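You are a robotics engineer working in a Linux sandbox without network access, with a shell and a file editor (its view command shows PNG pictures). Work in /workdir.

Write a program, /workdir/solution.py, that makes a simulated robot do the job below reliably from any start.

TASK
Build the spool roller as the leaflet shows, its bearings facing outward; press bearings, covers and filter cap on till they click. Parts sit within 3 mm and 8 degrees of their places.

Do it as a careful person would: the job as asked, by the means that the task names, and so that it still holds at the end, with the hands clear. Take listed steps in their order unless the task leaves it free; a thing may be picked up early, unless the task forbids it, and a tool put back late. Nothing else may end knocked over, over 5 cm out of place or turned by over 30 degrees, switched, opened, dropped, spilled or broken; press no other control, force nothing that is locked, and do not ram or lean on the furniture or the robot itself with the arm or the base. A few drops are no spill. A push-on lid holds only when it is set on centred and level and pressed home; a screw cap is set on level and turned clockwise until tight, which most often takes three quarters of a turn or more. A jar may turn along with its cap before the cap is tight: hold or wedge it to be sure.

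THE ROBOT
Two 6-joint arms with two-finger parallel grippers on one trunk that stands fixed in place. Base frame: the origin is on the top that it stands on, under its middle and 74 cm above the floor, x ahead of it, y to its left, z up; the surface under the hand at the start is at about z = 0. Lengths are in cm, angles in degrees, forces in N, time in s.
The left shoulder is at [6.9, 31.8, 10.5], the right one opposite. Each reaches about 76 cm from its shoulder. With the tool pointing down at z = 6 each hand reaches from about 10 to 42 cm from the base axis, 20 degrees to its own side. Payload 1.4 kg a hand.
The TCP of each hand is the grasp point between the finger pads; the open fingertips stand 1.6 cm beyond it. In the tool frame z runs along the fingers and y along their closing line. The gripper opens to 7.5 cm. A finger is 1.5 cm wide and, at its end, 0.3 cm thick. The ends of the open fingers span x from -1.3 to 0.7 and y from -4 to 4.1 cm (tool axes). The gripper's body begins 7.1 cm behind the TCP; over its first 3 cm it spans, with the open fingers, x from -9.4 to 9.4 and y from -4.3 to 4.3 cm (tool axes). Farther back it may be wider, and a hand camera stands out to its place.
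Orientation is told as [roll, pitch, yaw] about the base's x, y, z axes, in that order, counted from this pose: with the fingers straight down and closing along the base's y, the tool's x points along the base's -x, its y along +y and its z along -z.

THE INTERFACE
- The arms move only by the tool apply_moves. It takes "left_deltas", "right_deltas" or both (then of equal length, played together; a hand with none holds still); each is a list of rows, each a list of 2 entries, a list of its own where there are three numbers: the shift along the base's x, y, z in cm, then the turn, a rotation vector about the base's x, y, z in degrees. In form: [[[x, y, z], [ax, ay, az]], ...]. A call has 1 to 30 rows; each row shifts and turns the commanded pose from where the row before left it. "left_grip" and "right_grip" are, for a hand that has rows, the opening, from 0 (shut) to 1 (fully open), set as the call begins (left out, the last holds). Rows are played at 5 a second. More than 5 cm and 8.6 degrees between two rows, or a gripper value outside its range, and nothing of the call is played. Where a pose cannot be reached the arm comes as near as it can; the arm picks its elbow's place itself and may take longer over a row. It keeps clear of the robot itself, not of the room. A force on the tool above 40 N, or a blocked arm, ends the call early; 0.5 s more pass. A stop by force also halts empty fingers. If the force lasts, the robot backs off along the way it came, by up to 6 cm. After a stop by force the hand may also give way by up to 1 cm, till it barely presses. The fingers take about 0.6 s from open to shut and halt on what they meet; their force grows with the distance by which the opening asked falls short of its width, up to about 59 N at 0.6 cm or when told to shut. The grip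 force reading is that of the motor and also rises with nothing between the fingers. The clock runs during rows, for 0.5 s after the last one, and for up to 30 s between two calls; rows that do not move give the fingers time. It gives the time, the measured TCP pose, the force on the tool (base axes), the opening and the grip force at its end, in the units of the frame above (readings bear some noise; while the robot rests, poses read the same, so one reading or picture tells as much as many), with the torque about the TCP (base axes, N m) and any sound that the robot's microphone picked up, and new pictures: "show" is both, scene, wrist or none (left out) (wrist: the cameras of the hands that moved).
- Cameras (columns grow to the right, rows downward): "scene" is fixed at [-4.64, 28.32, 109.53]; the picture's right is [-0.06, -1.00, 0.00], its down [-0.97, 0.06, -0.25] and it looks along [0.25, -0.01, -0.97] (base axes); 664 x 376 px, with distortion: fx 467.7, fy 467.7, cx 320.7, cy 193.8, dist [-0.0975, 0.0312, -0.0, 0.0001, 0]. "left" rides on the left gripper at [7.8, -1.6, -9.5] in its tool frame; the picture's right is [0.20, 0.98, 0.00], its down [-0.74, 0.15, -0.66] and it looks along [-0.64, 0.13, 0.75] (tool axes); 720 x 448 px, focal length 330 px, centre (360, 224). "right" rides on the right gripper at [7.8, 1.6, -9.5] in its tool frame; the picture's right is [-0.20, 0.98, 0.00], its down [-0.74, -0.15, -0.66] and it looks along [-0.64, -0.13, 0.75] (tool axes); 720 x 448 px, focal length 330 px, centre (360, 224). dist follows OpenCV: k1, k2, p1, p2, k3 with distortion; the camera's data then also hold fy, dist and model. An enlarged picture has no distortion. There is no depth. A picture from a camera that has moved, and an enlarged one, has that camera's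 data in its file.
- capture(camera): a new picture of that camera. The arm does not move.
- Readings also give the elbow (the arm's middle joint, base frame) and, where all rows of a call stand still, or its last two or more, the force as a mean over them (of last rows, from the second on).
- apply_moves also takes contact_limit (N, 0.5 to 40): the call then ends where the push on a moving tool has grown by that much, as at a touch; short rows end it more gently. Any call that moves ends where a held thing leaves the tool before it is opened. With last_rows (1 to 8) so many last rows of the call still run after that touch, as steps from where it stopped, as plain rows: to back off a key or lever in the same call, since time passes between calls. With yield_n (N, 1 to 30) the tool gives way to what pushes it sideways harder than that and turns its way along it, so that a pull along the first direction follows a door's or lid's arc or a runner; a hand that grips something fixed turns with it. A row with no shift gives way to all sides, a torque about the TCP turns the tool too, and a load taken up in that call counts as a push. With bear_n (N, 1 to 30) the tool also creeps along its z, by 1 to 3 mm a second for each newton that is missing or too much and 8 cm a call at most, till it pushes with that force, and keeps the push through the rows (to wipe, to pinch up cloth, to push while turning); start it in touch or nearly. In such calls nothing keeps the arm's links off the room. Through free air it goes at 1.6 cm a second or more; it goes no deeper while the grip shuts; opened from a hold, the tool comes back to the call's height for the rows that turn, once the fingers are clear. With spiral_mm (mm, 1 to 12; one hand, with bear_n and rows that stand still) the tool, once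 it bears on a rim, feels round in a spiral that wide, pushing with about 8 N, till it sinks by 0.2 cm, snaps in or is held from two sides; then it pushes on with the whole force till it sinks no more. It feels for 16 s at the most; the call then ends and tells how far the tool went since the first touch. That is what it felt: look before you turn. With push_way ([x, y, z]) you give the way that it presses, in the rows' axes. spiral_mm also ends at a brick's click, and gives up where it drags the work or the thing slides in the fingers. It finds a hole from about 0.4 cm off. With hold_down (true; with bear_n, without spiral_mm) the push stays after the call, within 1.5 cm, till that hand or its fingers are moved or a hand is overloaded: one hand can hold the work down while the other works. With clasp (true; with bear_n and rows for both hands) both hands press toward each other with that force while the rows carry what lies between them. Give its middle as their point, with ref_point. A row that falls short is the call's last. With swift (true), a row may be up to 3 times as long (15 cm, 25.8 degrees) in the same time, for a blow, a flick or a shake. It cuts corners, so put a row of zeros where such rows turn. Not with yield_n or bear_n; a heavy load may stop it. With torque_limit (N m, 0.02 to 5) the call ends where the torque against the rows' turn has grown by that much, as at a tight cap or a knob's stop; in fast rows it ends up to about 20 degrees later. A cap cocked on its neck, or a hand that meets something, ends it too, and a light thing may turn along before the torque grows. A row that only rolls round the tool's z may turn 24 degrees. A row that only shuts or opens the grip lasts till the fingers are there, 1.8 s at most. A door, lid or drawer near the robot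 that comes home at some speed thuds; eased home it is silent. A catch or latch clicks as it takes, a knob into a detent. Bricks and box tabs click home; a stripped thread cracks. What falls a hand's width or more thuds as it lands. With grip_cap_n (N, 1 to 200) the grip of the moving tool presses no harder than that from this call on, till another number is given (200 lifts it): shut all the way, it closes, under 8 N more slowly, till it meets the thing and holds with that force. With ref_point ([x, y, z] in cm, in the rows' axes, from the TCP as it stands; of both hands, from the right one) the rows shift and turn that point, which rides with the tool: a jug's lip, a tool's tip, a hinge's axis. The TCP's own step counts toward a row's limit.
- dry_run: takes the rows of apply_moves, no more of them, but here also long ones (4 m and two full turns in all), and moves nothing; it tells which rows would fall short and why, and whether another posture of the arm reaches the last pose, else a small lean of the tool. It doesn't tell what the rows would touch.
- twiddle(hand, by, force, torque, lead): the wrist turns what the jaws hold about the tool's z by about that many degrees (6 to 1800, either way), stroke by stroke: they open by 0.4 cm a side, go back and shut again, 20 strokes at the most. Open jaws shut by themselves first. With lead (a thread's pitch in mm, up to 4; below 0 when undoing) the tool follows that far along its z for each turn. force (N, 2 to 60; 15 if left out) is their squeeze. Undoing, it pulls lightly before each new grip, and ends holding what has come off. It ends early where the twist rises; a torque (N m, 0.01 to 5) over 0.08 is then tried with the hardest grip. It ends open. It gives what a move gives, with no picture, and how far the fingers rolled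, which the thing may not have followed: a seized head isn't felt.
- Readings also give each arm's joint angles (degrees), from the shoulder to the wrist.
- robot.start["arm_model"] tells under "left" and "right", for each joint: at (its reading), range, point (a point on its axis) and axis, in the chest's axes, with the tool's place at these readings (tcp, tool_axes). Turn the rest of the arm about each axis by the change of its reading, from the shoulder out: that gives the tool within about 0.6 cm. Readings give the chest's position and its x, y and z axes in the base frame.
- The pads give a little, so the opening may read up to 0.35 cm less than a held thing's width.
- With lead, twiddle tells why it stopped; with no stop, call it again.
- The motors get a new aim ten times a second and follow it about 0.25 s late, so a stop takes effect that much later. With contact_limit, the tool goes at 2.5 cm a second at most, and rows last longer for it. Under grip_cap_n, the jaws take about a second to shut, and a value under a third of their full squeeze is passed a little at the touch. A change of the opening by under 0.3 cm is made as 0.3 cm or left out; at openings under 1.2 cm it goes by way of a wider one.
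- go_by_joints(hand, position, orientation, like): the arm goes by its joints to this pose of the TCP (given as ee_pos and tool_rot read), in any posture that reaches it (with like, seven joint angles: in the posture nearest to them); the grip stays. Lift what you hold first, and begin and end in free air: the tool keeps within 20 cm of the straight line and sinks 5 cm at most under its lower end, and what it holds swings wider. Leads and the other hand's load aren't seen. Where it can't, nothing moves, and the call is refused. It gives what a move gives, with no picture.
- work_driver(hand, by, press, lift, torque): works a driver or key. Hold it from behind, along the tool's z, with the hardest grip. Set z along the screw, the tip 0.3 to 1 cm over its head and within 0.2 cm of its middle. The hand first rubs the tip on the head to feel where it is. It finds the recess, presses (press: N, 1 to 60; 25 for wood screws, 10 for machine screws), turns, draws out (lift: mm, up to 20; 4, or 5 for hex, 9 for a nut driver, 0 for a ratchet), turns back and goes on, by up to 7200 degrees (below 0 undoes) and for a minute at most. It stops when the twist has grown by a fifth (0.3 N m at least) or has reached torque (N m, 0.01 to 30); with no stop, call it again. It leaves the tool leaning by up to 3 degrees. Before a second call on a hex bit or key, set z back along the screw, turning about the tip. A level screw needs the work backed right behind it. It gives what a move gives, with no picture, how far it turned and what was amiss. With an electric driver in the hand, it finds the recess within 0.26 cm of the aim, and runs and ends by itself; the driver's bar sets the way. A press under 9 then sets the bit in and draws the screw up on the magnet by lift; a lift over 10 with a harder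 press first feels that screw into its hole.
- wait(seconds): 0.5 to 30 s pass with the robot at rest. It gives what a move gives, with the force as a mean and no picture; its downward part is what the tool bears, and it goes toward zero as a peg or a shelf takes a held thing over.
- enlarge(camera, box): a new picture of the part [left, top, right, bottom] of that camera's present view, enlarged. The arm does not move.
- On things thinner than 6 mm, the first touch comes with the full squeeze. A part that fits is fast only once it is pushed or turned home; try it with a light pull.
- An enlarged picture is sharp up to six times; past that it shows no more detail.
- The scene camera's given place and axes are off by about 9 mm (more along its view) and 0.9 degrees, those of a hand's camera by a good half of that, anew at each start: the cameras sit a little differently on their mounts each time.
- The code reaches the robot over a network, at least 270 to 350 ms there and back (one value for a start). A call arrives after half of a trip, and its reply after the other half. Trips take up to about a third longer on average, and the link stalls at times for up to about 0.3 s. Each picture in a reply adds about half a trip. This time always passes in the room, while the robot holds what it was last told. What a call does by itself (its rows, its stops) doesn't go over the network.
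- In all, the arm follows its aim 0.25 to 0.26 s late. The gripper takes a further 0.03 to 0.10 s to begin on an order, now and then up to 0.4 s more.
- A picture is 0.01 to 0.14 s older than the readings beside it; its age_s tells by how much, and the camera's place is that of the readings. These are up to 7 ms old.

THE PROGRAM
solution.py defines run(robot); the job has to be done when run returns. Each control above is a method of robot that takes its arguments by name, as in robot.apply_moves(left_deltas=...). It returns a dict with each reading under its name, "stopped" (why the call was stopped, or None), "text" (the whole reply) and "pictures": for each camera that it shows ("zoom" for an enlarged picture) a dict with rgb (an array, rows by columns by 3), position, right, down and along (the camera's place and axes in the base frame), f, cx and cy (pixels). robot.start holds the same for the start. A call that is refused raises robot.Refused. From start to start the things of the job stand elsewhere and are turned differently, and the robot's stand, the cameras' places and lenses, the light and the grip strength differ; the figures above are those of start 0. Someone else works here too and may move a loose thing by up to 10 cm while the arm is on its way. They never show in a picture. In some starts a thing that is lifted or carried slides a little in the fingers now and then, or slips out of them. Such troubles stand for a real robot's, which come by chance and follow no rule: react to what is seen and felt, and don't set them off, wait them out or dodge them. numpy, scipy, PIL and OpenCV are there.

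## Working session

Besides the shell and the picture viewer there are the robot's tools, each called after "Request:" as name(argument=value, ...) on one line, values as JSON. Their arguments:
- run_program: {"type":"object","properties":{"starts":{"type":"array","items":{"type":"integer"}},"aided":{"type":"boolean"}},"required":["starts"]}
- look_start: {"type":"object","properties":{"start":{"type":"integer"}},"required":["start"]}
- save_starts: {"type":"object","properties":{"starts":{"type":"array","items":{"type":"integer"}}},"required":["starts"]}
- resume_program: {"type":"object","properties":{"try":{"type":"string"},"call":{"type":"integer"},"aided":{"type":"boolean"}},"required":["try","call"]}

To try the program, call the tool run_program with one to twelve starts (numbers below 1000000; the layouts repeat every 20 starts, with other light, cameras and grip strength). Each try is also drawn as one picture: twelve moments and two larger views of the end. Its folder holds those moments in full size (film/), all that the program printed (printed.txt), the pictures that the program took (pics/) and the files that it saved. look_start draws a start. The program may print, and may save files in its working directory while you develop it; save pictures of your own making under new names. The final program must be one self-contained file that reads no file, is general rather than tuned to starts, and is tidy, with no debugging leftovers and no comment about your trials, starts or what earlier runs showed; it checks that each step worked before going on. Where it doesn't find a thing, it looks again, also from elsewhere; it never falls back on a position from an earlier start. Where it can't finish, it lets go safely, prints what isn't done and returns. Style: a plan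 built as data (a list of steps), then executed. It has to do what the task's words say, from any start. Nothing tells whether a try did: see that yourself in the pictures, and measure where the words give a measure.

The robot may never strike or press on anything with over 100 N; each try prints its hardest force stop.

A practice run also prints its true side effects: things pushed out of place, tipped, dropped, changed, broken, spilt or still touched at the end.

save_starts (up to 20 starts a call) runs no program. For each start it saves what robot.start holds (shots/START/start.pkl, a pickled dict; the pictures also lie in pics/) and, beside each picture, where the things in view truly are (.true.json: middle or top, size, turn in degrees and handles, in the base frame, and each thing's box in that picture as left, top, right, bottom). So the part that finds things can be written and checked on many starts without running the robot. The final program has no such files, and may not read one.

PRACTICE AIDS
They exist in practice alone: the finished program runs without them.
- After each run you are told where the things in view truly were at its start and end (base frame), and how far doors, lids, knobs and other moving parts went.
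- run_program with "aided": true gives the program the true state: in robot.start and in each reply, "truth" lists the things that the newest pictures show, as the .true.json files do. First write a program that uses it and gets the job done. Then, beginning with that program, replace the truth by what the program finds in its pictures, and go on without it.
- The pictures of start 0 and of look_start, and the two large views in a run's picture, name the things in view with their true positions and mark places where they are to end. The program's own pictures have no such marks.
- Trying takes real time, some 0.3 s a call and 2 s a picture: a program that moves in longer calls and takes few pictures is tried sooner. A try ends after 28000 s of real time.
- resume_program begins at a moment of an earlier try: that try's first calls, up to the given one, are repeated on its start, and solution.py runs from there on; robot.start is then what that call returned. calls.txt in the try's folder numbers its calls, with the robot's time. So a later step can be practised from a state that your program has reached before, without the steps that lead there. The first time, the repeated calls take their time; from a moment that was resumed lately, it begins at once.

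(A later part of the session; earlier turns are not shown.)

```bash
cd /workdir && cat src/30_vision.py
```

```text
# ---------------------------------------------------------------- seeing

RANDOM = np.random.default_rng(1)
SURE = 0.3     # a thing counts as seen from here on


def ramp(value, low, high):
    return np.clip((value - low) / (high - low), 0, 1)


def grown(mask, pixels):
    return cv2.dilate(mask, np.ones((2 * int(pixels) + 1,) * 2, np.uint8))


def chroma(rgb):
    """How much redder than green and how much greener than blue, as logarithms."""
    level = np.log(rgb + 6)
    return level[..., 0] - level[..., 1], level[..., 1] - level[..., 2]


def wood_tint(rgb):
    """The bench's chroma in this camera: the yardstick for all other colours."""
    red, warm = chroma(np.asarray(rgb, np.float32))
    wood = (red > 0.03) & (red < 0.35) & (warm > 0.15) & (warm < 0.6) & (rgb[..., 1] > 80)
    return (float(np.median(red[wood])), float(np.median(warm[wood]))) if wood.any() else (0.16, 0.27)


class Picture:
    """A picture, the pose of its camera, and the shapes (with their poses) that stand in its view."""

    def __init__(self, shot, eye, tint, blockers=()):
        self.rgb = np.asarray(shot["rgb"], np.float32)
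        self.focal, self.centre = shot["f"], np.array([shot["cx"], shot["cy"]]) - 0.5
        self.eye, self.tint, self.blockers = eye, tint, list(blockers)
        self.extent = np.array(self.rgb.shape[1::-1])
        self.kept = {}

    def pixels(self, points):
        ahead = apply(inv(self.eye), points)
        return ahead[..., :2] / np.maximum(ahead[..., 2:], 0.3) * self.focal + self.centre

    def ground(self, pixels, height):
        """Where the rays through these pixels meet the level `height`."""
        flat = (np.asarray(pixels, float) - self.centre) / self.focal
        rays = np.concatenate([flat, np.ones_like(flat[..., :1])], -1) @ self.eye[:3, :3].T
        return self.eye[:3, 3] + rays * (height - self.eye[2, 3]) / np.minimum(rays[..., 2:], -0.01)

    def smooth(self, blur):
        blur = 0.8 * 2 ** max(0, round(np.log2(blur / 0.8)))
        if blur not in self.kept:
            self.kept[blur] = cv2.GaussianBlur(16 * np.sqrt(self.rgb + 4), (0, 0), blur)
        return self.kept[blur]

    def paint(self, kind):
        """For each pixel, from 0 to 1, how well it has the colour of that kind of thing."""
        if kind not in self.kept:
            rgb = cv2.GaussianBlur(self.rgb, (0, 0), 1.0)
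            red, warm = chroma(rgb)
            wood_red, wood_warm = self.tint
            wood = (np.abs(red - wood_red) < 0.08) & (np.abs(warm - wood_warm) < 0.12)
            light = rgb[..., 0] / (np.median(rgb[..., 0][wood]) if wood.mean() > 0.05 else 170.0)
            pale = ramp((red + warm) / (wood_red + wood_warm), 0.9, 0.1) * ramp(red, -0.25, -0.15)
            grey = ramp(pale, 0.2, 0.55)
            crimson = ramp(red - 1.3 * warm, 0.15, 0.35) * ramp(red - wood_red, 0.08, 0.2)
            self.kept[kind] = {
                "cheek": ramp(red - wood_red, 0.11, 0.23) * (1 - crimson) * ramp(light + ramp(red, 0.5, 1), 0.4, 0.65),
                "cover": ramp(red, -0.15, -0.35) * ramp(warm, -0.2, -0.1),
                "plug": ramp(warm - wood_warm - 2 * (red - wood_red), 0.2, 0.38) * ramp(warm - wood_warm, 0.05, 0.2),
                "cap": crimson,
                "bearing": crimson,
                "cup": pale * ramp(light, 0.4, 0.6),
                "paper": grey * ramp(light, 0.75, 0.9),
                "wood": wood,
                "base": np.maximum(grey * ramp(light, 0.95, 0.75), ramp(light, 0.3, 0.2)),
            }[kind].astype(np.float32)
        return self.kept[kind]

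    def silhouette(self, shape, where, shrink=1):
        mask = np.zeros(self.extent[::-1] // shrink, np.uint8)
        for piece in shape.pieces:
            corners = np.clip(self.pixels(apply(where, piece)) / shrink * 8, -1e5, 1e5).astype(np.int32)
            cv2.fillConvexPoly(mask, cv2.convexHull(corners), 1, shift=3)
        return mask

    def open_view(self):
        if "open" not in self.kept:
            blocked = np.zeros(self.extent[::-1], np.uint8)
            for shape, where in self.blockers:
                blocked |= self.silhouette(shape, where)
            self.kept["open"] = 1 - grown(blocked, 2 + self.focal / 200)
        return self.kept["open"]

    def edges(self):
        """The picture's edges, one pixel wide, as complex numbers: strength from 0 to 1, and twice the angle."""
        if "edges" not in self.kept:
            image = self.smooth(self.focal / 800)
            dx, dy = (cv2.Sobel(image, cv2.CV_32F, k, 1 - k) for k in (1, 0))
            contrast = np.hypot(dx, dy).max(2)
            least = max(10, 3 * np.median(contrast))
            thin = cv2.Canny(dx.astype(np.int16), dy.astype(np.int16), least, 1.5 * least, L2gradient=True) > 0
            way = np.exp(1j * np.angle(((dx + 1j * dy) ** 2).sum(2)))
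            self.kept["edges"] = thin * way * contrast / (contrast + 2 * least)
        return self.kept["edges"]

    def behind(self, blockers):
        """The same picture with more shapes standing in its view."""
        other = copy(self)
        other.blockers = self.blockers + list(blockers)
        other.kept = {key: value for key, value in self.kept.items() if key != "open"}
        return other

    def marks(self, shape, where, riders=(), count=500):
        """Visible marks on the shape's edges: place on the shape, pixel, outward normal, and whether only
        background lies beyond. Riders are shapes that may hide it, posed in its frame."""
        eye = apply(inv(where), self.eye[:3, 3])
        spacing = 4 / self.focal
        for _ in range(2):
            edges, shares, outline = shape.edge_marks(eye, spacing)
            points, along = shape.on_edges(edges, shares)
            pixels = self.pixels(apply(where, points))
            keep = np.flatnonzero(((pixels > 5) & (pixels < self.extent - 6)).all(1))
            if len(keep) < 1.2 * count:
                break
            spacing *= len(keep) / count
        keep = keep[~shape.hides(eye, points[keep])]
        for other, at in [*riders, *[(s, inv(where) @ at) for s, at in self.blockers]]:
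            keep = keep[~other.hides(apply(inv(at), eye), apply(inv(at), points[keep]))]
        points, pixels = points[keep], pixels[keep]
        outward = unit(np.cross(along[keep], points - eye))
        outward *= np.where((outward * shape.sides[edges[keep]].sum(1)).sum(1) < 0, -1, 1)[:, None]
        tangent = unit(self.pixels(apply(where, points + 0.01 * along[keep])) - pixels)
        normals = tangent[:, ::-1] * [1, -1]
        normals *= np.sign((normals * (self.pixels(apply(where, points + 0.01 * outward)) - pixels)).sum(1))[:, None]
        return points, pixels, normals, outline[keep] & ~shape.hides(eye, eye + 9 * (points + 0.04 * outward - eye))


def sample(image, pixels):
    pixels = pixels.astype(np.float32)
    return cv2.remap(image, pixels[..., 0], pixels[..., 1], cv2.INTER_CUBIC, borderMode=cv2.BORDER_REPLICATE)


STEPS = np.arange(-16, 17)


def riders_of(part, parts):
    return [(other[0], inv(part[1]) @ other[1]) for other in parts if other is not part]


def edge_evidence(picture, part, parts, where, reach):
    """Looks for edges across each mark, `reach` cm to either side, in STEPS. Gives how the marks move with the pose,
    the strength and the exact place of the edge at each step, and which marks lie on the outline."""
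    shape, at = part
    points, pixels, normals, outer = picture.marks(shape, where @ at, riders_of(part, parts), 200 + 300 // len(parts))
    if not len(points):
        return np.zeros((0, 6)), np.zeros((0, len(STEPS))), np.zeros((0, len(STEPS))), outer
    points, seen = apply(at, points), inv(picture.eye) @ where
    ahead = apply(seen, points)
    step = np.clip(reach * picture.focal / np.median(ahead[:, 2]) / STEPS[-1], 0.4, 6)
    slope = np.c_[normals, -(normals * ahead[:, :2]).sum(1) / ahead[:, 2]] @ seen[:3, :3]
    slope *= picture.focal / ahead[:, 2:] / step
    line = pixels[:, None] + normals[:, None] * step * np.arange(STEPS[0] - 1, STEPS[-1] + 2)[:, None]
    across, along = max(1, step) * normals[:, None], max(1.5, step) * normals[:, None, ::-1] * [1, -1]
    image = picture.smooth(0.7 * step)
    contrast = size(sum(sample(image, line + k * along + across) - sample(image, line + k * along - across)
                        for k in (-1, 0, 1))) / 3
    before, here, after = contrast[:, :-2], contrast[:, 1:-1], contrast[:, 2:]
    excess = np.maximum(here - np.clip(2 * np.percentile(here, 20), 1, 3.5), 0)
    strength = ((here > before) & (here >= after)) * excess / (excess + 5)
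    if shape.paint:
        inside, outside = (sample(picture.paint(shape.paint), line[:, 1:-1] + k * across) for k in (-2.5, 2.5))
        strength *= np.where(outer[:, None], np.clip(0.3 + 0.7 * inside - 0.5 * outside, 0.1, 1),
                             0.3 + 0.15 * (inside + outside))
    place = STEPS + np.clip(0.5 * (before - after) / np.minimum(before - 2 * here + after, -1e-6), -0.5, 0.5)
    return np.c_[slope, np.radians(np.cross(points, slope))], strength, place, outer


def attraction(strength, place, width):
    """For each mark and step: the pull of the edge that draws most, and that edge's place."""
    pulls = strength[:, None] * np.exp(-0.5 * ((STEPS[:, None] - STEPS) / width) ** 2).astype(np.float32)
    pull = np.pad(pulls.max(2), ((0, 0), (1, 1)))
    return pull, np.pad(np.take_along_axis(place, pulls.argmax(2), 1), ((0, 0), (1, 1)))


def best_step(slope, strength, place, stiffness, drift, draws):
    """The change of pose that lays most marks on edges: random draws of edges, the best of them refined."""
    rows = np.arange(len(slope))

    def under(table, steps):
        return table[rows, np.clip(np.rint(steps @ slope.T).astype(int) - STEPS[0] + 1, 0, len(STEPS) + 1)]

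    def solve(slopes, weights, targets):
        weighted = np.swapaxes(slopes * weights[..., None], -1, -2)
        pull = weighted @ targets[..., None] - (stiffness * drift)[:, None]
        return np.linalg.solve(weighted @ slopes + np.diag(stiffness), pull)[..., 0]

    def merit(steps):
        return under(narrow[0], steps).sum(1) - 0.004 * len(rows) * (stiffness * (steps + drift) ** 2).sum(1)

    narrow, wide = attraction(strength, place, 1.6), attraction(strength, place, 3.5)
    steps = np.zeros((1, len(drift)))
    if draws:
        odds = (strength ** 2).ravel().astype(float) + 1e-12
        marks, at = np.divmod(RANDOM.choice(odds.size, (draws, 8), p=odds / odds.sum()), len(STEPS))
        drawn = solve(slope[marks], 1.0 * (np.arange(8) < RANDOM.integers(2, 9, (draws, 1))), place[marks, at])
        steps = np.r_[steps, drawn[np.argsort(-merit(drawn))[:24]]]
    for pull, target in [wide] * 3 + [narrow] * 5:
        steps = solve(slope, 0.15 * under(pull, steps), under(target, steps))
    step = steps[merit(steps).argmax()]
    return step, under(narrow[0], step[None])[0]


# Some parts, by number, may shift and turn about `pivot` against the others: six figures of `slack` tell how far.
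Play = namedtuple("Play", "members pivot slack")
# A second picture, from a camera that rides with the parts and has them at `anchor`, of a shape that stands at `where`.
LookBack = namedtuple("LookBack", "picture anchor shape where")
Fitting = namedtuple("Fitting", "where match parts")


def fit(picture, parts, guess, slack, plays=(), back=None):
    """The pose at which the edges of the parts (shapes with their poses in a common frame) lie on those of the picture,
    how well they do, from 0 to 1, and the parts as they then are.
    `slack` is how far the guess may be off, along and about its own axes."""
    slack = np.array([np.repeat(slack, 6 // len(slack))] + [play.slack for play in plays], float)
    radius = min(4, max(size(apply(at, shape.corners)).max() for shape, at in parts))
    reach = 2 * slack[:, :3].max() + np.radians(slack[:, 3:].max()) * radius
    where, match, placed, drift, free = guess, 0.0, list(parts), np.zeros_like(slack), slack > 0
    finest = 0.3 if back else 0.03
    for reach in [reach] + [reach / 2.2 ** k for k in range(6) if reach / 2.2 ** k > finest + 0.03] + [finest]:
        found = [edge_evidence(picture, part, placed, where, reach) for part in placed]
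        if back:
            part = (back.shape, inv(where) @ back.where)
            slope, *rest = edge_evidence(back.picture, part, [part], back.anchor, reach)
            found.append((-slope, *rest))
        slope, strength, place, outer = (np.concatenate(column) for column in zip(*found))
        if len(slope) < 15:
            return Fitting(guess, 0.0, parts)
        owner = np.repeat(range(len(found)), [len(evidence[0]) for evidence in found])
        slope = np.stack([slope] + [np.c_[slope[:, :3], slope[:, 3:] - np.radians(np.cross(play.pivot, slope[:, :3]))]
                                    * np.isin(owner, play.members)[:, None] for play in plays], 1)
        steps = np.zeros_like(slack)
        steps[free], support = best_step(slope[:, free], strength, place, slack[free] ** -2, drift[free],
                                         800 if reach > finest else 0)
        where = where @ nudged(pose(), steps[0])
        match = np.average(ramp(support, 0.03, 0.25), weights=0.4 + outer)
        drift = np.r_[[step_between(pose(), inv(guess) @ where)], drift[1:] + steps[1:]]
        for play, shift in zip(plays, drift[1:]):
            for k in play.members:
                placed[k] = (parts[k][0], nudged(pose(play.pivot), shift) @ inv(pose(play.pivot)) @ parts[k][1])
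    return Fitting(where, match, placed)


LEVELS = (0.45, 0.25, 0.7)     # at which a colour is told from its surroundings


def colour_match(picture, kind, where):
    """How well the thing's colour lies where it should, from 0 to 1."""
    if kind == "bearing":
        eye = unit(apply(inv(where), picture.eye[:3, 3]))
        seal = picture.pixels(apply(where, lathe([(0.76, 0.33 * np.sign(eye[2]))])))
        shown = sample(picture.open_view(), seal) * (abs(eye[2]) > 0.35)
        return ramp(((sample(picture.paint(kind), seal) * shown).sum() + 1) / (shown.sum() + 1), 0, 0.7)
    drawn = picture.silhouette(SHAPES[kind], where) * picture.open_view()
    around = grown(drawn, 2 + 0.1 * np.sqrt(drawn.sum())) * picture.open_view()
    masks = [(picture.paint(SHAPES[kind].paint) > level) * around for level in LEVELS]
    shaded = kind == "cup" and size(where[:3, 3] - picture.eye[:3, 3]) < 18.5     # it then has the bench's colour
    return max(0.85 * shaded, *((drawn & mask).sum() / max((drawn | mask).sum(), 1) for mask in masks))


def edges_explained(picture, kind, where):
    """What share of the edges within the thing's outline its shape accounts for."""
    shape, scale = SHAPES[kind], picture.focal / size(where[:3, 3] - picture.eye[:3, 3])
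    drawn = np.zeros(picture.extent[::-1], np.uint8)
    columns, rows = np.rint(picture.marks(shape, where, count=3000)[1]).astype(int).T
    drawn[rows, columns] = 1
    edges = abs(picture.edges()) * picture.open_view() * grown(picture.silhouette(shape, where), 1 + 0.1 * scale)
    return (edges * grown(drawn, 2 + 0.04 * scale)).sum() / max(edges.sum(), 1)


def locate(picture, kind, guess, slack, pivot=None):
    """The pose of a thing near a guess, and how sure that is, from 0 to 1. The slack holds for the pivot's axes."""
    pivot = guess if pivot is None else pivot
    moved, match, _ = fit(picture, [(SHAPES[kind], inv(pivot) @ guess)], pivot, slack)
    where = moved @ inv(pivot) @ guess
    return where, match * colour_match(picture, kind, where) * edges_explained(picture, kind, where)


def other_guesses(picture, parts, guess, reach, count):
    """The guess, shifted by up to `reach` to where the parts' edges have most edges of the picture along them."""
    ray, found = guess[:3, 3] - picture.eye[:3, 3], []
    spectrum = np.fft.fft2(picture.edges() * picture.open_view())
    for deeper in (0, -0.6 * reach, 0.6 * reach):
        where, drawn = pose(deeper * unit(ray)) @ guess, np.zeros(spectrum.shape, complex)
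        scale = picture.focal / max(apply(inv(picture.eye), where[:3, 3])[2], 5)
        for part in parts:
            _, pixels, normals, _ = picture.marks(part[0], where @ part[1], riders_of(part, parts))
            drawn[tuple(np.rint(pixels).astype(int).T[::-1])] = (normals @ [1, 1j]) ** 2
        overlap = np.fft.fftshift(np.fft.ifft2(spectrum * np.fft.fft2(drawn).conj()).real) / (abs(drawn).sum() + 20)
        overlap = cv2.GaussianBlur(overlap, (0, 0), 0.08 * scale + 1)
        for peak in np.argwhere(overlap == cv2.dilate(overlap, np.ones((int(1.4 * scale) + 3,) * 2)))[:2000]:
            shift = picture.eye[:3, :2] @ (peak[::-1] - picture.extent / 2) / scale
            if size(shift) < reach:
                found.append((overlap[tuple(peak)] * (0.08 * scale + 1), pose(shift) @ where))
    return [where for _, where in sorted(found, key=lambda option: -option[0])[:count]]


def follow(picture, kind, guess, slack):
    """Like `locate`, but it also tries from farther off."""
    results = [locate(picture, kind, guess, slack)]
    if results[0][1] < 0.55:
        results += [locate(picture, kind, other, slack)
                    for other in other_guesses(picture, [(SHAPES[kind], pose())], guess, 3 * slack[0], 4)]
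    return max(results, key=lambda result: result[1])


def middle_of(mask):
    moments = cv2.moments(mask, True)
    return np.array([moments["m10"], moments["m01"]]) / max(moments["m00"], 1)


def patches(picture, kind):
    """The patches with that kind's colour and about its size: (mask, place on the bench) for each."""
    least, most = {"base": (30, 260), "cheek": (8, 110), "cover": (6, 80), "bearing": (0.5, 4), "plug": (1.5, 10),
                   "cup": (2.5, 16), "cap": (3, 16)}[kind]
    found, cleaning = [], cv2.MORPH_CLOSE if kind == "bearing" else cv2.MORPH_OPEN
    for level in LEVELS:
        mask = (picture.paint(kind) > level).astype(np.uint8) * picture.open_view()
        mask = cv2.morphologyEx(mask, cleaning, np.ones((3, 3), np.uint8))
        count, labels, stats, middles = cv2.connectedComponentsWithStats(mask)
        places = picture.ground(middles, 1.8)
        ahead = apply(inv(picture.eye), places)
        areas = stats[:, cv2.CC_STAT_AREA] * (ahead[:, 2] / picture.focal) ** 2 * ahead[:, 2] / size(ahead)
        found += [((labels == k).astype(np.uint8), places[k]) for k in range(1, count)
                  if least < areas[k] < most and size(ahead[k]) < 50
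                  and all(size(places[k] - place) > 0.15 * np.sqrt(most) for _, place in found)]
    return found


# How a thing may lie: its tilt, and how readily that is believed.
RESTS = {"base": {0: 1}, "cheek": {0: 1, 180: 0.85}, "cover": {0: 1, 180: 0.85}, "bearing": {0: 1, 90: 0.7},
         "plug": {0: 1, 90: 1}, "cup": {0: 1, 60: 1, 90: 1, 180: 0.9}, "cap": {0: 1, 25: 1, 90: 0.85, 180: 1}}


def identify(picture, kind, patch, place, tries):
    """The pose of a thing of this kind that best explains the patch, and how sure that is, from 0 to 1."""
    clear, small = picture.open_view()[::2, ::2], patch[::2, ::2]
    slack = {"base": (0.7, 3), "cheek": (0.7, 8), "cover": (0.7, 10)}.get(kind, (0.7, 12))
    is_round = kind in ("bearing", "plug", "cup", "cap")
    results = []
    for tilt, belief in RESTS[kind].items():
        guesses = []
        yaws = range(0, 180 if kind in ("cover", "bearing", "plug") else 360, 30 if is_round else 12)
        for yaw in [0] if is_round and tilt % 180 == 0 else yaws:
            where = pose(place * [1, 1, kind != "base"], turn(yaw * Z) @ turn(tilt * X))
            for _ in range(4):
                drawn = picture.silhouette(SHAPES[kind], where, 2) * clear
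                if drawn.any():
                    where = pose(place - picture.ground(2 * middle_of(drawn), place[2])) @ where
            guesses.append(((drawn & small).sum() / max((drawn | small).sum(), 1), where))
        guesses.sort(key=lambda guess: -guess[0])
        for k in range(tries):
            where, sure = locate(picture, kind, guesses[k % len(guesses)][1], slack)
            results.append((where, sure * belief))
    return max(results, key=lambda result: result[1])
```

```bash
cd /workdir && cat src/50_hand.py src/60_bench.py
```

```text
# ---------------------------------------------------------------- one hand

class Setback(Exception):
    """Something did not go as it should; the step is tried again."""


class DeadEnd(Exception):
    """The job cannot be finished."""


class Thing:
    def __init__(self, kind, where, sure=1.0):
        self.kind, self.where, self.sure = kind, where, sure

    @property
    def place(self):
        return self.where[:3, 3]

    @property
    def outline(self):
        return apply(self.where, SHAPES[self.kind].corners)


FULL_OPENING = 7.5


def tool_reading(reply, side):
    axes = Rotation.from_euler("xyz", reply[side + "_tool_rot"], degrees=True).as_matrix()
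    return pose(reply[side + "_ee_pos"], axes @ turn(180 * Y))


class Hand:
    """An arm with its gripper and camera. `tool` is its pose as read, `aim` as commanded."""

    def __init__(self, bench, side):
        self.bench, self.robot, self.side = bench, bench.robot, side
        self.read(self.robot.start)
        self.aim = self.tool
        self.load, self.held, self.grasp = None, None, None     # a thing, its pose in tool axes, the grasp's number
        self.way_back = []                                      # poses that lead out of a tight place, last first
        shot = self.robot.start["pictures"][side]
        axes = Rotation.from_matrix(np.column_stack([shot["right"], shot["down"], shot["along"]])).as_matrix()
        self.lens = Picture(shot, inv(self.tool) @ pose(shot["position"], axes), wood_tint(shot["rgb"]))

    @property
    def other(self):
        return self.bench.hands[OTHER[self.side]]

    def read(self, reply):
        self.tool, self.width = tool_reading(reply, self.side), reply[self.side + "_grip_width"]

    def balls(self, opening=None):
        balls = hand_balls(round(self.width if opening is None else opening, 1))
        return np.r_[balls, carried(self.held, balls_of(self.load.kind))] if self.load else balls

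    def play(self, aims, opening=None, **options):
        """Commands these poses, one a row. A stop that was not asked for is a setback."""
        if opening is not None:
            options[self.side + "_grip"] = float(np.clip(opening / FULL_OPENING, 0, 1))
        for first in range(0, len(aims), 30):
            some = aims[first:first + 30]
            rows = [step_between(a, b).reshape(2, 3).tolist() for a, b in zip([self.aim] + some, some)]
            reply = self.bench.listen(self.robot.apply_moves(**{self.side + "_deltas": rows}, **options))
            self.read(reply)
            self.other.read(reply)
            trouble = reply["stopped"] or "out of reach" in reply["text"] and f"the {self.side} hand fell short"
            self.aim = self.tool if trouble else some[-1]
            if self.load and self.width < 0.15:
                self.lose_load()
            if trouble and "contact_limit" not in options:
                raise Setback(trouble)

    def lose_load(self):
        thing, self.load = self.load, None
        thing.where = pose((self.tool @ self.held)[:3, 3] * [1, 1, 0] + Z)
        self.bench.loose.append(thing)
        raise Setback(f"the {thing.kind} slipped out of the {self.side} hand")

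    def glide(self, goal, pace=1.5, **options):
        """Goes straight to `goal`, `pace` cm a row."""
        step = step_between(self.aim, goal)
        count = int(max(size(step[:3]) / pace, size(step[3:]) / min(8, 5 * pace))) + 1
        self.play([nudged(self.aim, step * (k + 1) / count) for k in range(count)] + [goal], **options)

    def settle(self, goal, tolerance=0.1):
        """Goes to `goal` and makes up for what the joints' friction leaves over, but does not force its way.
        The tolerance may differ along the tool's axes."""
        for attempt in range(4):
            miss = step_between(self.tool, goal)
            if size(miss[:3] @ goal[:3, :3] / tolerance) < 1 and size(miss[3:]) < 10 * np.max(tolerance):
                break
            lead = step_between(self.tool, self.aim) * (attempt > 0 or size(miss[:3]) < 0.8)
            self.glide(nudged(goal, lead / max(1, size(lead[:3]) / 0.7)), 1)

    def grip(self, opening, force=200):
        self.play([self.aim] * 2, opening, grip_cap_n=force)

    def room(self, boxes, opening=None, alone=False):
        """A function that gives the least gap round this arm at given joint angles."""
        hand = self.balls(opening)
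        other = arm_balls(self.other.side, joints_for(self.other.side, self.other.tool), self.other.balls())

        def gap(joints):
            balls = arm_balls(self.side, joints, hand)
            to_other = np.inf if alone else gap_between(balls, other) - 1
            return min(gap_to_boxes(balls[2:], boxes).min(), to_other, own_gap(balls))

        return gap

    def travel(self, goal, opening=None):
        """Goes to `goal` round all that is in the way."""
        start, end = joints_for(self.side, self.aim), joints_for(self.side, goal)
        room = self.room(self.bench.boxes(), max(self.width, opening or 0))
        way = find_way(start, end, room, 2.5) if joint_room(end).min() > 0 else None
        if not way:
            raise Setback(f"the {self.side} hand finds no way")
        aims = [self.aim]
        for a, b in zip([start] + way, way):
            for joints in np.linspace(a, b, int(np.abs(b - a).max() * 2) + 2):
                aim = links_for(self.side, joints)[-1]
                step = step_between(aims[-1], aim)
                if size(step[:3]) > 3 or size(step[3:]) > 6.5:
                    aims.append(aim)
        self.play(aims[1:] + [goal] * 2, opening)
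        drift = step_between(self.aim, self.tool)
        self.aim = nudged(self.aim, drift * max(0.5, 1 - 0.2 / max(size(drift[:3]), 0.2)))

    def back_out(self):
        while self.way_back:
            self.glide(self.way_back.pop(), 0.8)

    def park(self):
        """Gets out of the other hand's way."""
        berth = pointing_down((19, 31 * SIDE[self.side] + 4, 14), 0)
        if size(step_between(self.tool, berth)) > 6:
            self.travel(berth)

    def look(self, points=None, margin=0.8):
        """A picture from this hand's camera, enlarged round these points if any are given."""
        if points is None:
            shot = self.bench.listen(self.robot.capture(camera=self.side))["pictures"][self.side]
        else:
            points = apply(inv(self.tool), points)
            pixels, extent = np.clip(self.lens.pixels(points), 0, self.lens.extent), self.lens.extent
            border = 2 * margin * self.lens.focal / size(points - self.lens.eye[:3, 3]).mean()
            half = extent / 2 * np.clip(((np.ptp(pixels, axis=0) + border) / extent).max(), 1 / 6, 1)
            middle = np.clip((pixels.min(0) + pixels.max(0)) / 2, half, extent - half)
            box = np.r_[middle - half, middle + half].round().tolist()
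            shot = self.bench.listen(self.robot.enlarge(camera=self.side, box=box))["pictures"]["zoom"]
        return Picture(shot, self.tool @ self.lens.eye, self.lens.tint, [(hand_shape(round(self.width, 1)), self.tool)])

    def look_past_load(self):
        return self.look().behind([(SHAPES[self.load.kind], self.tool @ self.held)] if self.load else [])

    def find_camera(self):
        """Finds how the camera sits on its mount, from the open fingers in its view."""
        fingers = fingers_shape(self.width)
        picture = self.look(apply(self.tool, fingers.corners), 0.3)
        picture.blockers = []
        seen, match, _ = fit(picture, [(fingers, pose())], self.tool, (0.5, 0.4))
        if match < 0.5:
            raise Setback(f"the {self.side} camera does not show its fingers")
        self.lens.eye = inv(seen) @ picture.eye


# ---------------------------------------------------------------- what lies on the bench

# Where a hand goes to look round: x, y and yaw, at LOOKOUT_HEIGHT.
LOOKOUTS = {"right": [(18, -18, 10), (19, -2, 5)], "left": [(19, 59, 5), (21, 45, 5), (23, 31, 0), (20, 17, -5)]}
MORE_LOOKOUTS = [("right", 13, -6, 70), ("left", 13, 14, -75), ("left", 14, 50, 60), ("left", 29, 52, 30),
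                 ("left", 32, 36, 0), ("left", 30, 20, -20), ("right", 30, -8, 30), ("right", 29, -24, 0),
                 ("right", 20, -40, -40), ("left", 23, 36, -100), ("left", 23, 26, 95), ("right", 23, -34, 95)]
LOOKOUT_HEIGHT = 14


def pointing_down(place, yaw):
    return pose(place, turn(yaw * Z) @ turn(180 * Y))


class Bench:
    """Both hands, and all that they have seen."""

    def __init__(self, robot):
        self.robot = robot
        self.hands = {side: Hand(self, side) for side in SIDE}
        self.base, self.base_lost = None, True
        self.loose = []        # things that lie about
        self.fitted = {}       # by their steps' names: things on the base, posed in its frame
        self.paper = {}        # by strips of 4 cm in y: each x at which the leaflet's foot was seen
        self.failed = Counter()     # how often each kind of thing was tried in vain with each hold
        self.vain_looks = []        # things that a close look did not bear out
        self.clicks = 0
        self.surveyed = False

    def listen(self, reply):
        self.clicks += sum(str(reply.get("heard")).count(word) for word in ("snap", "click"))
        return reply

    def assembly(self):
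        """The shapes of the base and of all that is on it, posed in its frame."""
        return [(SHAPES["base"], pose())] + [(SHAPES[thing.kind], thing.where) for thing in self.fitted.values()]

    def home_of(self, step):
        """A part's place in the base's frame. A cheek has play in its slot, and its pins move with it."""
        return self.fitted[step.cheek.name].where @ inv(step.cheek.seat) @ step.seat if step.cheek else step.seat

    def boxes(self, without=None):
        """All that the arms must keep off."""
        if not self.surveyed:
            return [BENCH, *CAMERA_STAND, Box(pose((60, 0, 0)), (43, 150, 9), 0)]
        boxes = [BENCH, *CAMERA_STAND]
        for strip in self.paper:
            foot = pose((self.leaflet_foot(4 * strip), 4 * strip, 0), turn(20 * Y))
            boxes.append(Box(foot @ pose((10, 0, 10)), (10, 3, 20), 0))
        if self.base is not None:
            boxes += boxes_of("base", self.base)
        for thing in self.fitted.values():
            boxes += boxes_of(thing.kind, self.base @ thing.where)
        return boxes + [box for thing in self.loose if thing is not without
                        for box in boxes_of(thing.kind, thing.where)]

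    def leaflet_foot(self, y):
        """How far ahead the bench is free at this y."""
        strip = round(y / 4)
        if strip not in self.paper:
            return 55
        return np.median([x for other, feet in self.paper.items() if abs(other - strip) < 3 for x in feet])

    def note_leaflet(self, picture):
        paper = (picture.paint("paper") > 0.5).astype(np.uint8) * picture.open_view()
        paper = cv2.morphologyEx(paper, cv2.MORPH_OPEN, np.ones((3, 3), np.uint8))
        count, labels, stats, _ = cv2.connectedComponentsWithStats(grown(paper, 2))
        for label in np.flatnonzero(stats[1:, cv2.CC_STAT_AREA] > 2500) + 1:
            rows, columns = np.nonzero(labels == label)
            places = picture.ground(np.c_[columns, rows], 0)
            nearer = picture.pixels(places - 1.5 * X)[:, None]
            on_bench = np.concatenate([sample(picture.paint("wood") * picture.open_view(), nearer[k:k + 30000])[:, 0]
                                       for k in range(0, len(nearer), 30000)]) > 0.5
            places = places[on_bench & (size(places - picture.eye[:3, 3]) < 55) & (places[:, 0] > 38)]
            strips = np.rint(places[:, 1] / 4).astype(int)
            for strip in np.unique(strips):
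                if (strips == strip).sum() > 20:
                    self.paper.setdefault(strip, []).append(np.median(places[strips == strip, 0]))

    def fit_assembly(self, picture, guess, slack):
        """Fits the base with all that is on it. The cheeks may lean and rock in their slots."""
        carriers = [None] + [(STEP_NAMED[name].cheek or STEP_NAMED[name]).name for name in self.fitted]
        plays = [Play([k for k, name in enumerate(carriers) if name == cheek.name], apply(cheek.seat, (0, -2.6, 0)),
                      (0, 0.03, 0.12, 3, 3, 0.3)) for cheek in (NEAR, FAR) if cheek.name in self.fitted]
        base, match, parts = fit(picture, self.assembly(), guess, slack, plays)
        in_view = (picture.silhouette(SHAPES["base"], base) * picture.open_view()).sum() > (picture.focal / 4.5) ** 2
        return Fitting(base, match * (in_view and angle(base[:3, 2], Z) < 12 and abs(base[2, 3]) < 4), parts)

    def base_guesses(self, picture):
        """Where else the base may be, the likeliest first."""
        if self.surveyed:
            yield from other_guesses(picture, self.assembly(), self.base, 4, 2)
        for patch, place in patches(picture, "base"):
            if 5 < place[0] < 48:
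                guess = identify(picture, "base", patch, place, 1)[0]
                for flip in (1, -1):
                    yield pose(guess[:3, 3] * [1, 1, 0], turn(heading(flip * guess[:3, 0]) * Z))

    def is_right_way_round(self, picture, fitting):
        """Only the ring tells which way round the base is. Once that is known, it is kept."""
        if self.surveyed:
            return angle(fitting.where[:3, 0], self.base[:3, 0]) < 60
        ring = picture.pixels(apply(fitting.where, lathe([(1.5, RING_TOP)], (0, RING_Y))))
        in_view = ((ring > 0) & (ring < picture.extent)).all() and sample(picture.open_view(), ring).mean() > 0.7
        return in_view and fitting.match > 0.8

    def find_base(self, picture, slack=(1.2, 4)):
        """Finds the base where it was, or else anywhere in the picture. Tells whether it did."""
        best = self.fit_assembly(picture, self.base, slack) if self.surveyed else Fitting(None, 0, [])
        for guess in self.base_guesses(picture) if best.match < 0.74 else []:
            other = self.fit_assembly(picture, guess, (1.2, 4))
            if other.match > max(0.7, best.match + 0.04) and self.is_right_way_round(picture, other):
                best = other
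        if best.match > 0.65:
            self.base = best.where
            for thing, (_, at) in zip(self.fitted.values(), best.parts[1:]):
                thing.where = at
        return best.match > 0.65

    def scan(self, hand):
        """Takes a whole picture, brings what is known up to date with it, and gives the loose things in it."""
        picture = hand.look_past_load()
        if not self.surveyed:
            self.note_leaflet(picture)
        if self.find_base(picture):
            self.base_lost = False
        picture = picture.behind([(SHAPES[thing.kind], self.base @ thing.where) for thing in self.fitted.values()])
        seen = []
        for kind in {step.kind: 0 for step in PLAN if step.name not in self.fitted}:
            for patch, place in patches(picture, kind):
                if 3 < place[0] < self.leaflet_foot(place[1]) and size(place - picture.eye[:3, 3]) < 45:
                    where, sure = identify(picture, kind, patch, place, 1)
                    if sure > SURE:
                        seen.append(Thing(kind, where, sure))
        fresh = []
        for thing in sorted(seen, key=lambda thing: -thing.sure):
            if all(size(thing.place[:2] - other.place[:2]) > 1.8 for other in fresh):
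                fresh.append(thing)
        self.loose = fresh + [old for old in self.loose if all(
            new.kind != old.kind or size(new.place[:2] - old.place[:2]) > (3.5 if new.kind == "bearing" else 6)
            for new in fresh)]
        return fresh

    def look_round(self):
        """Yields at once, and then after each look from another lookout."""
        yield
        for side, x, y, yaw in [(side, *at) for side in LOOKOUTS for at in LOOKOUTS[side]] + 2 * MORE_LOOKOUTS:
            hand = self.hands[side]
            with suppress(Setback):
                hand.other.park()
                hand.travel(pointing_down((x, y, LOOKOUT_HEIGHT), yaw + RANDOM.normal(0, 8)), None if hand.load else 1.5)
                self.scan(hand)
            yield

    def seek_base(self):
        if all(self.base_lost for _ in self.look_round()):
            raise DeadEnd("the base is nowhere to be seen")

    def survey(self):
        for side, lookouts in LOOKOUTS.items():
            hand = self.hands[side]
            for number, (x, y, yaw) in enumerate(lookouts):
                hand.travel(pointing_down((x, y, LOOKOUT_HEIGHT), yaw), 1.5 if number else FULL_OPENING)
                if number == 0:
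                    hand.find_camera()
                    hand.grip(1.5)
                self.scan(hand)
            hand.park()
        self.seek_base()
        self.surveyed = True
```

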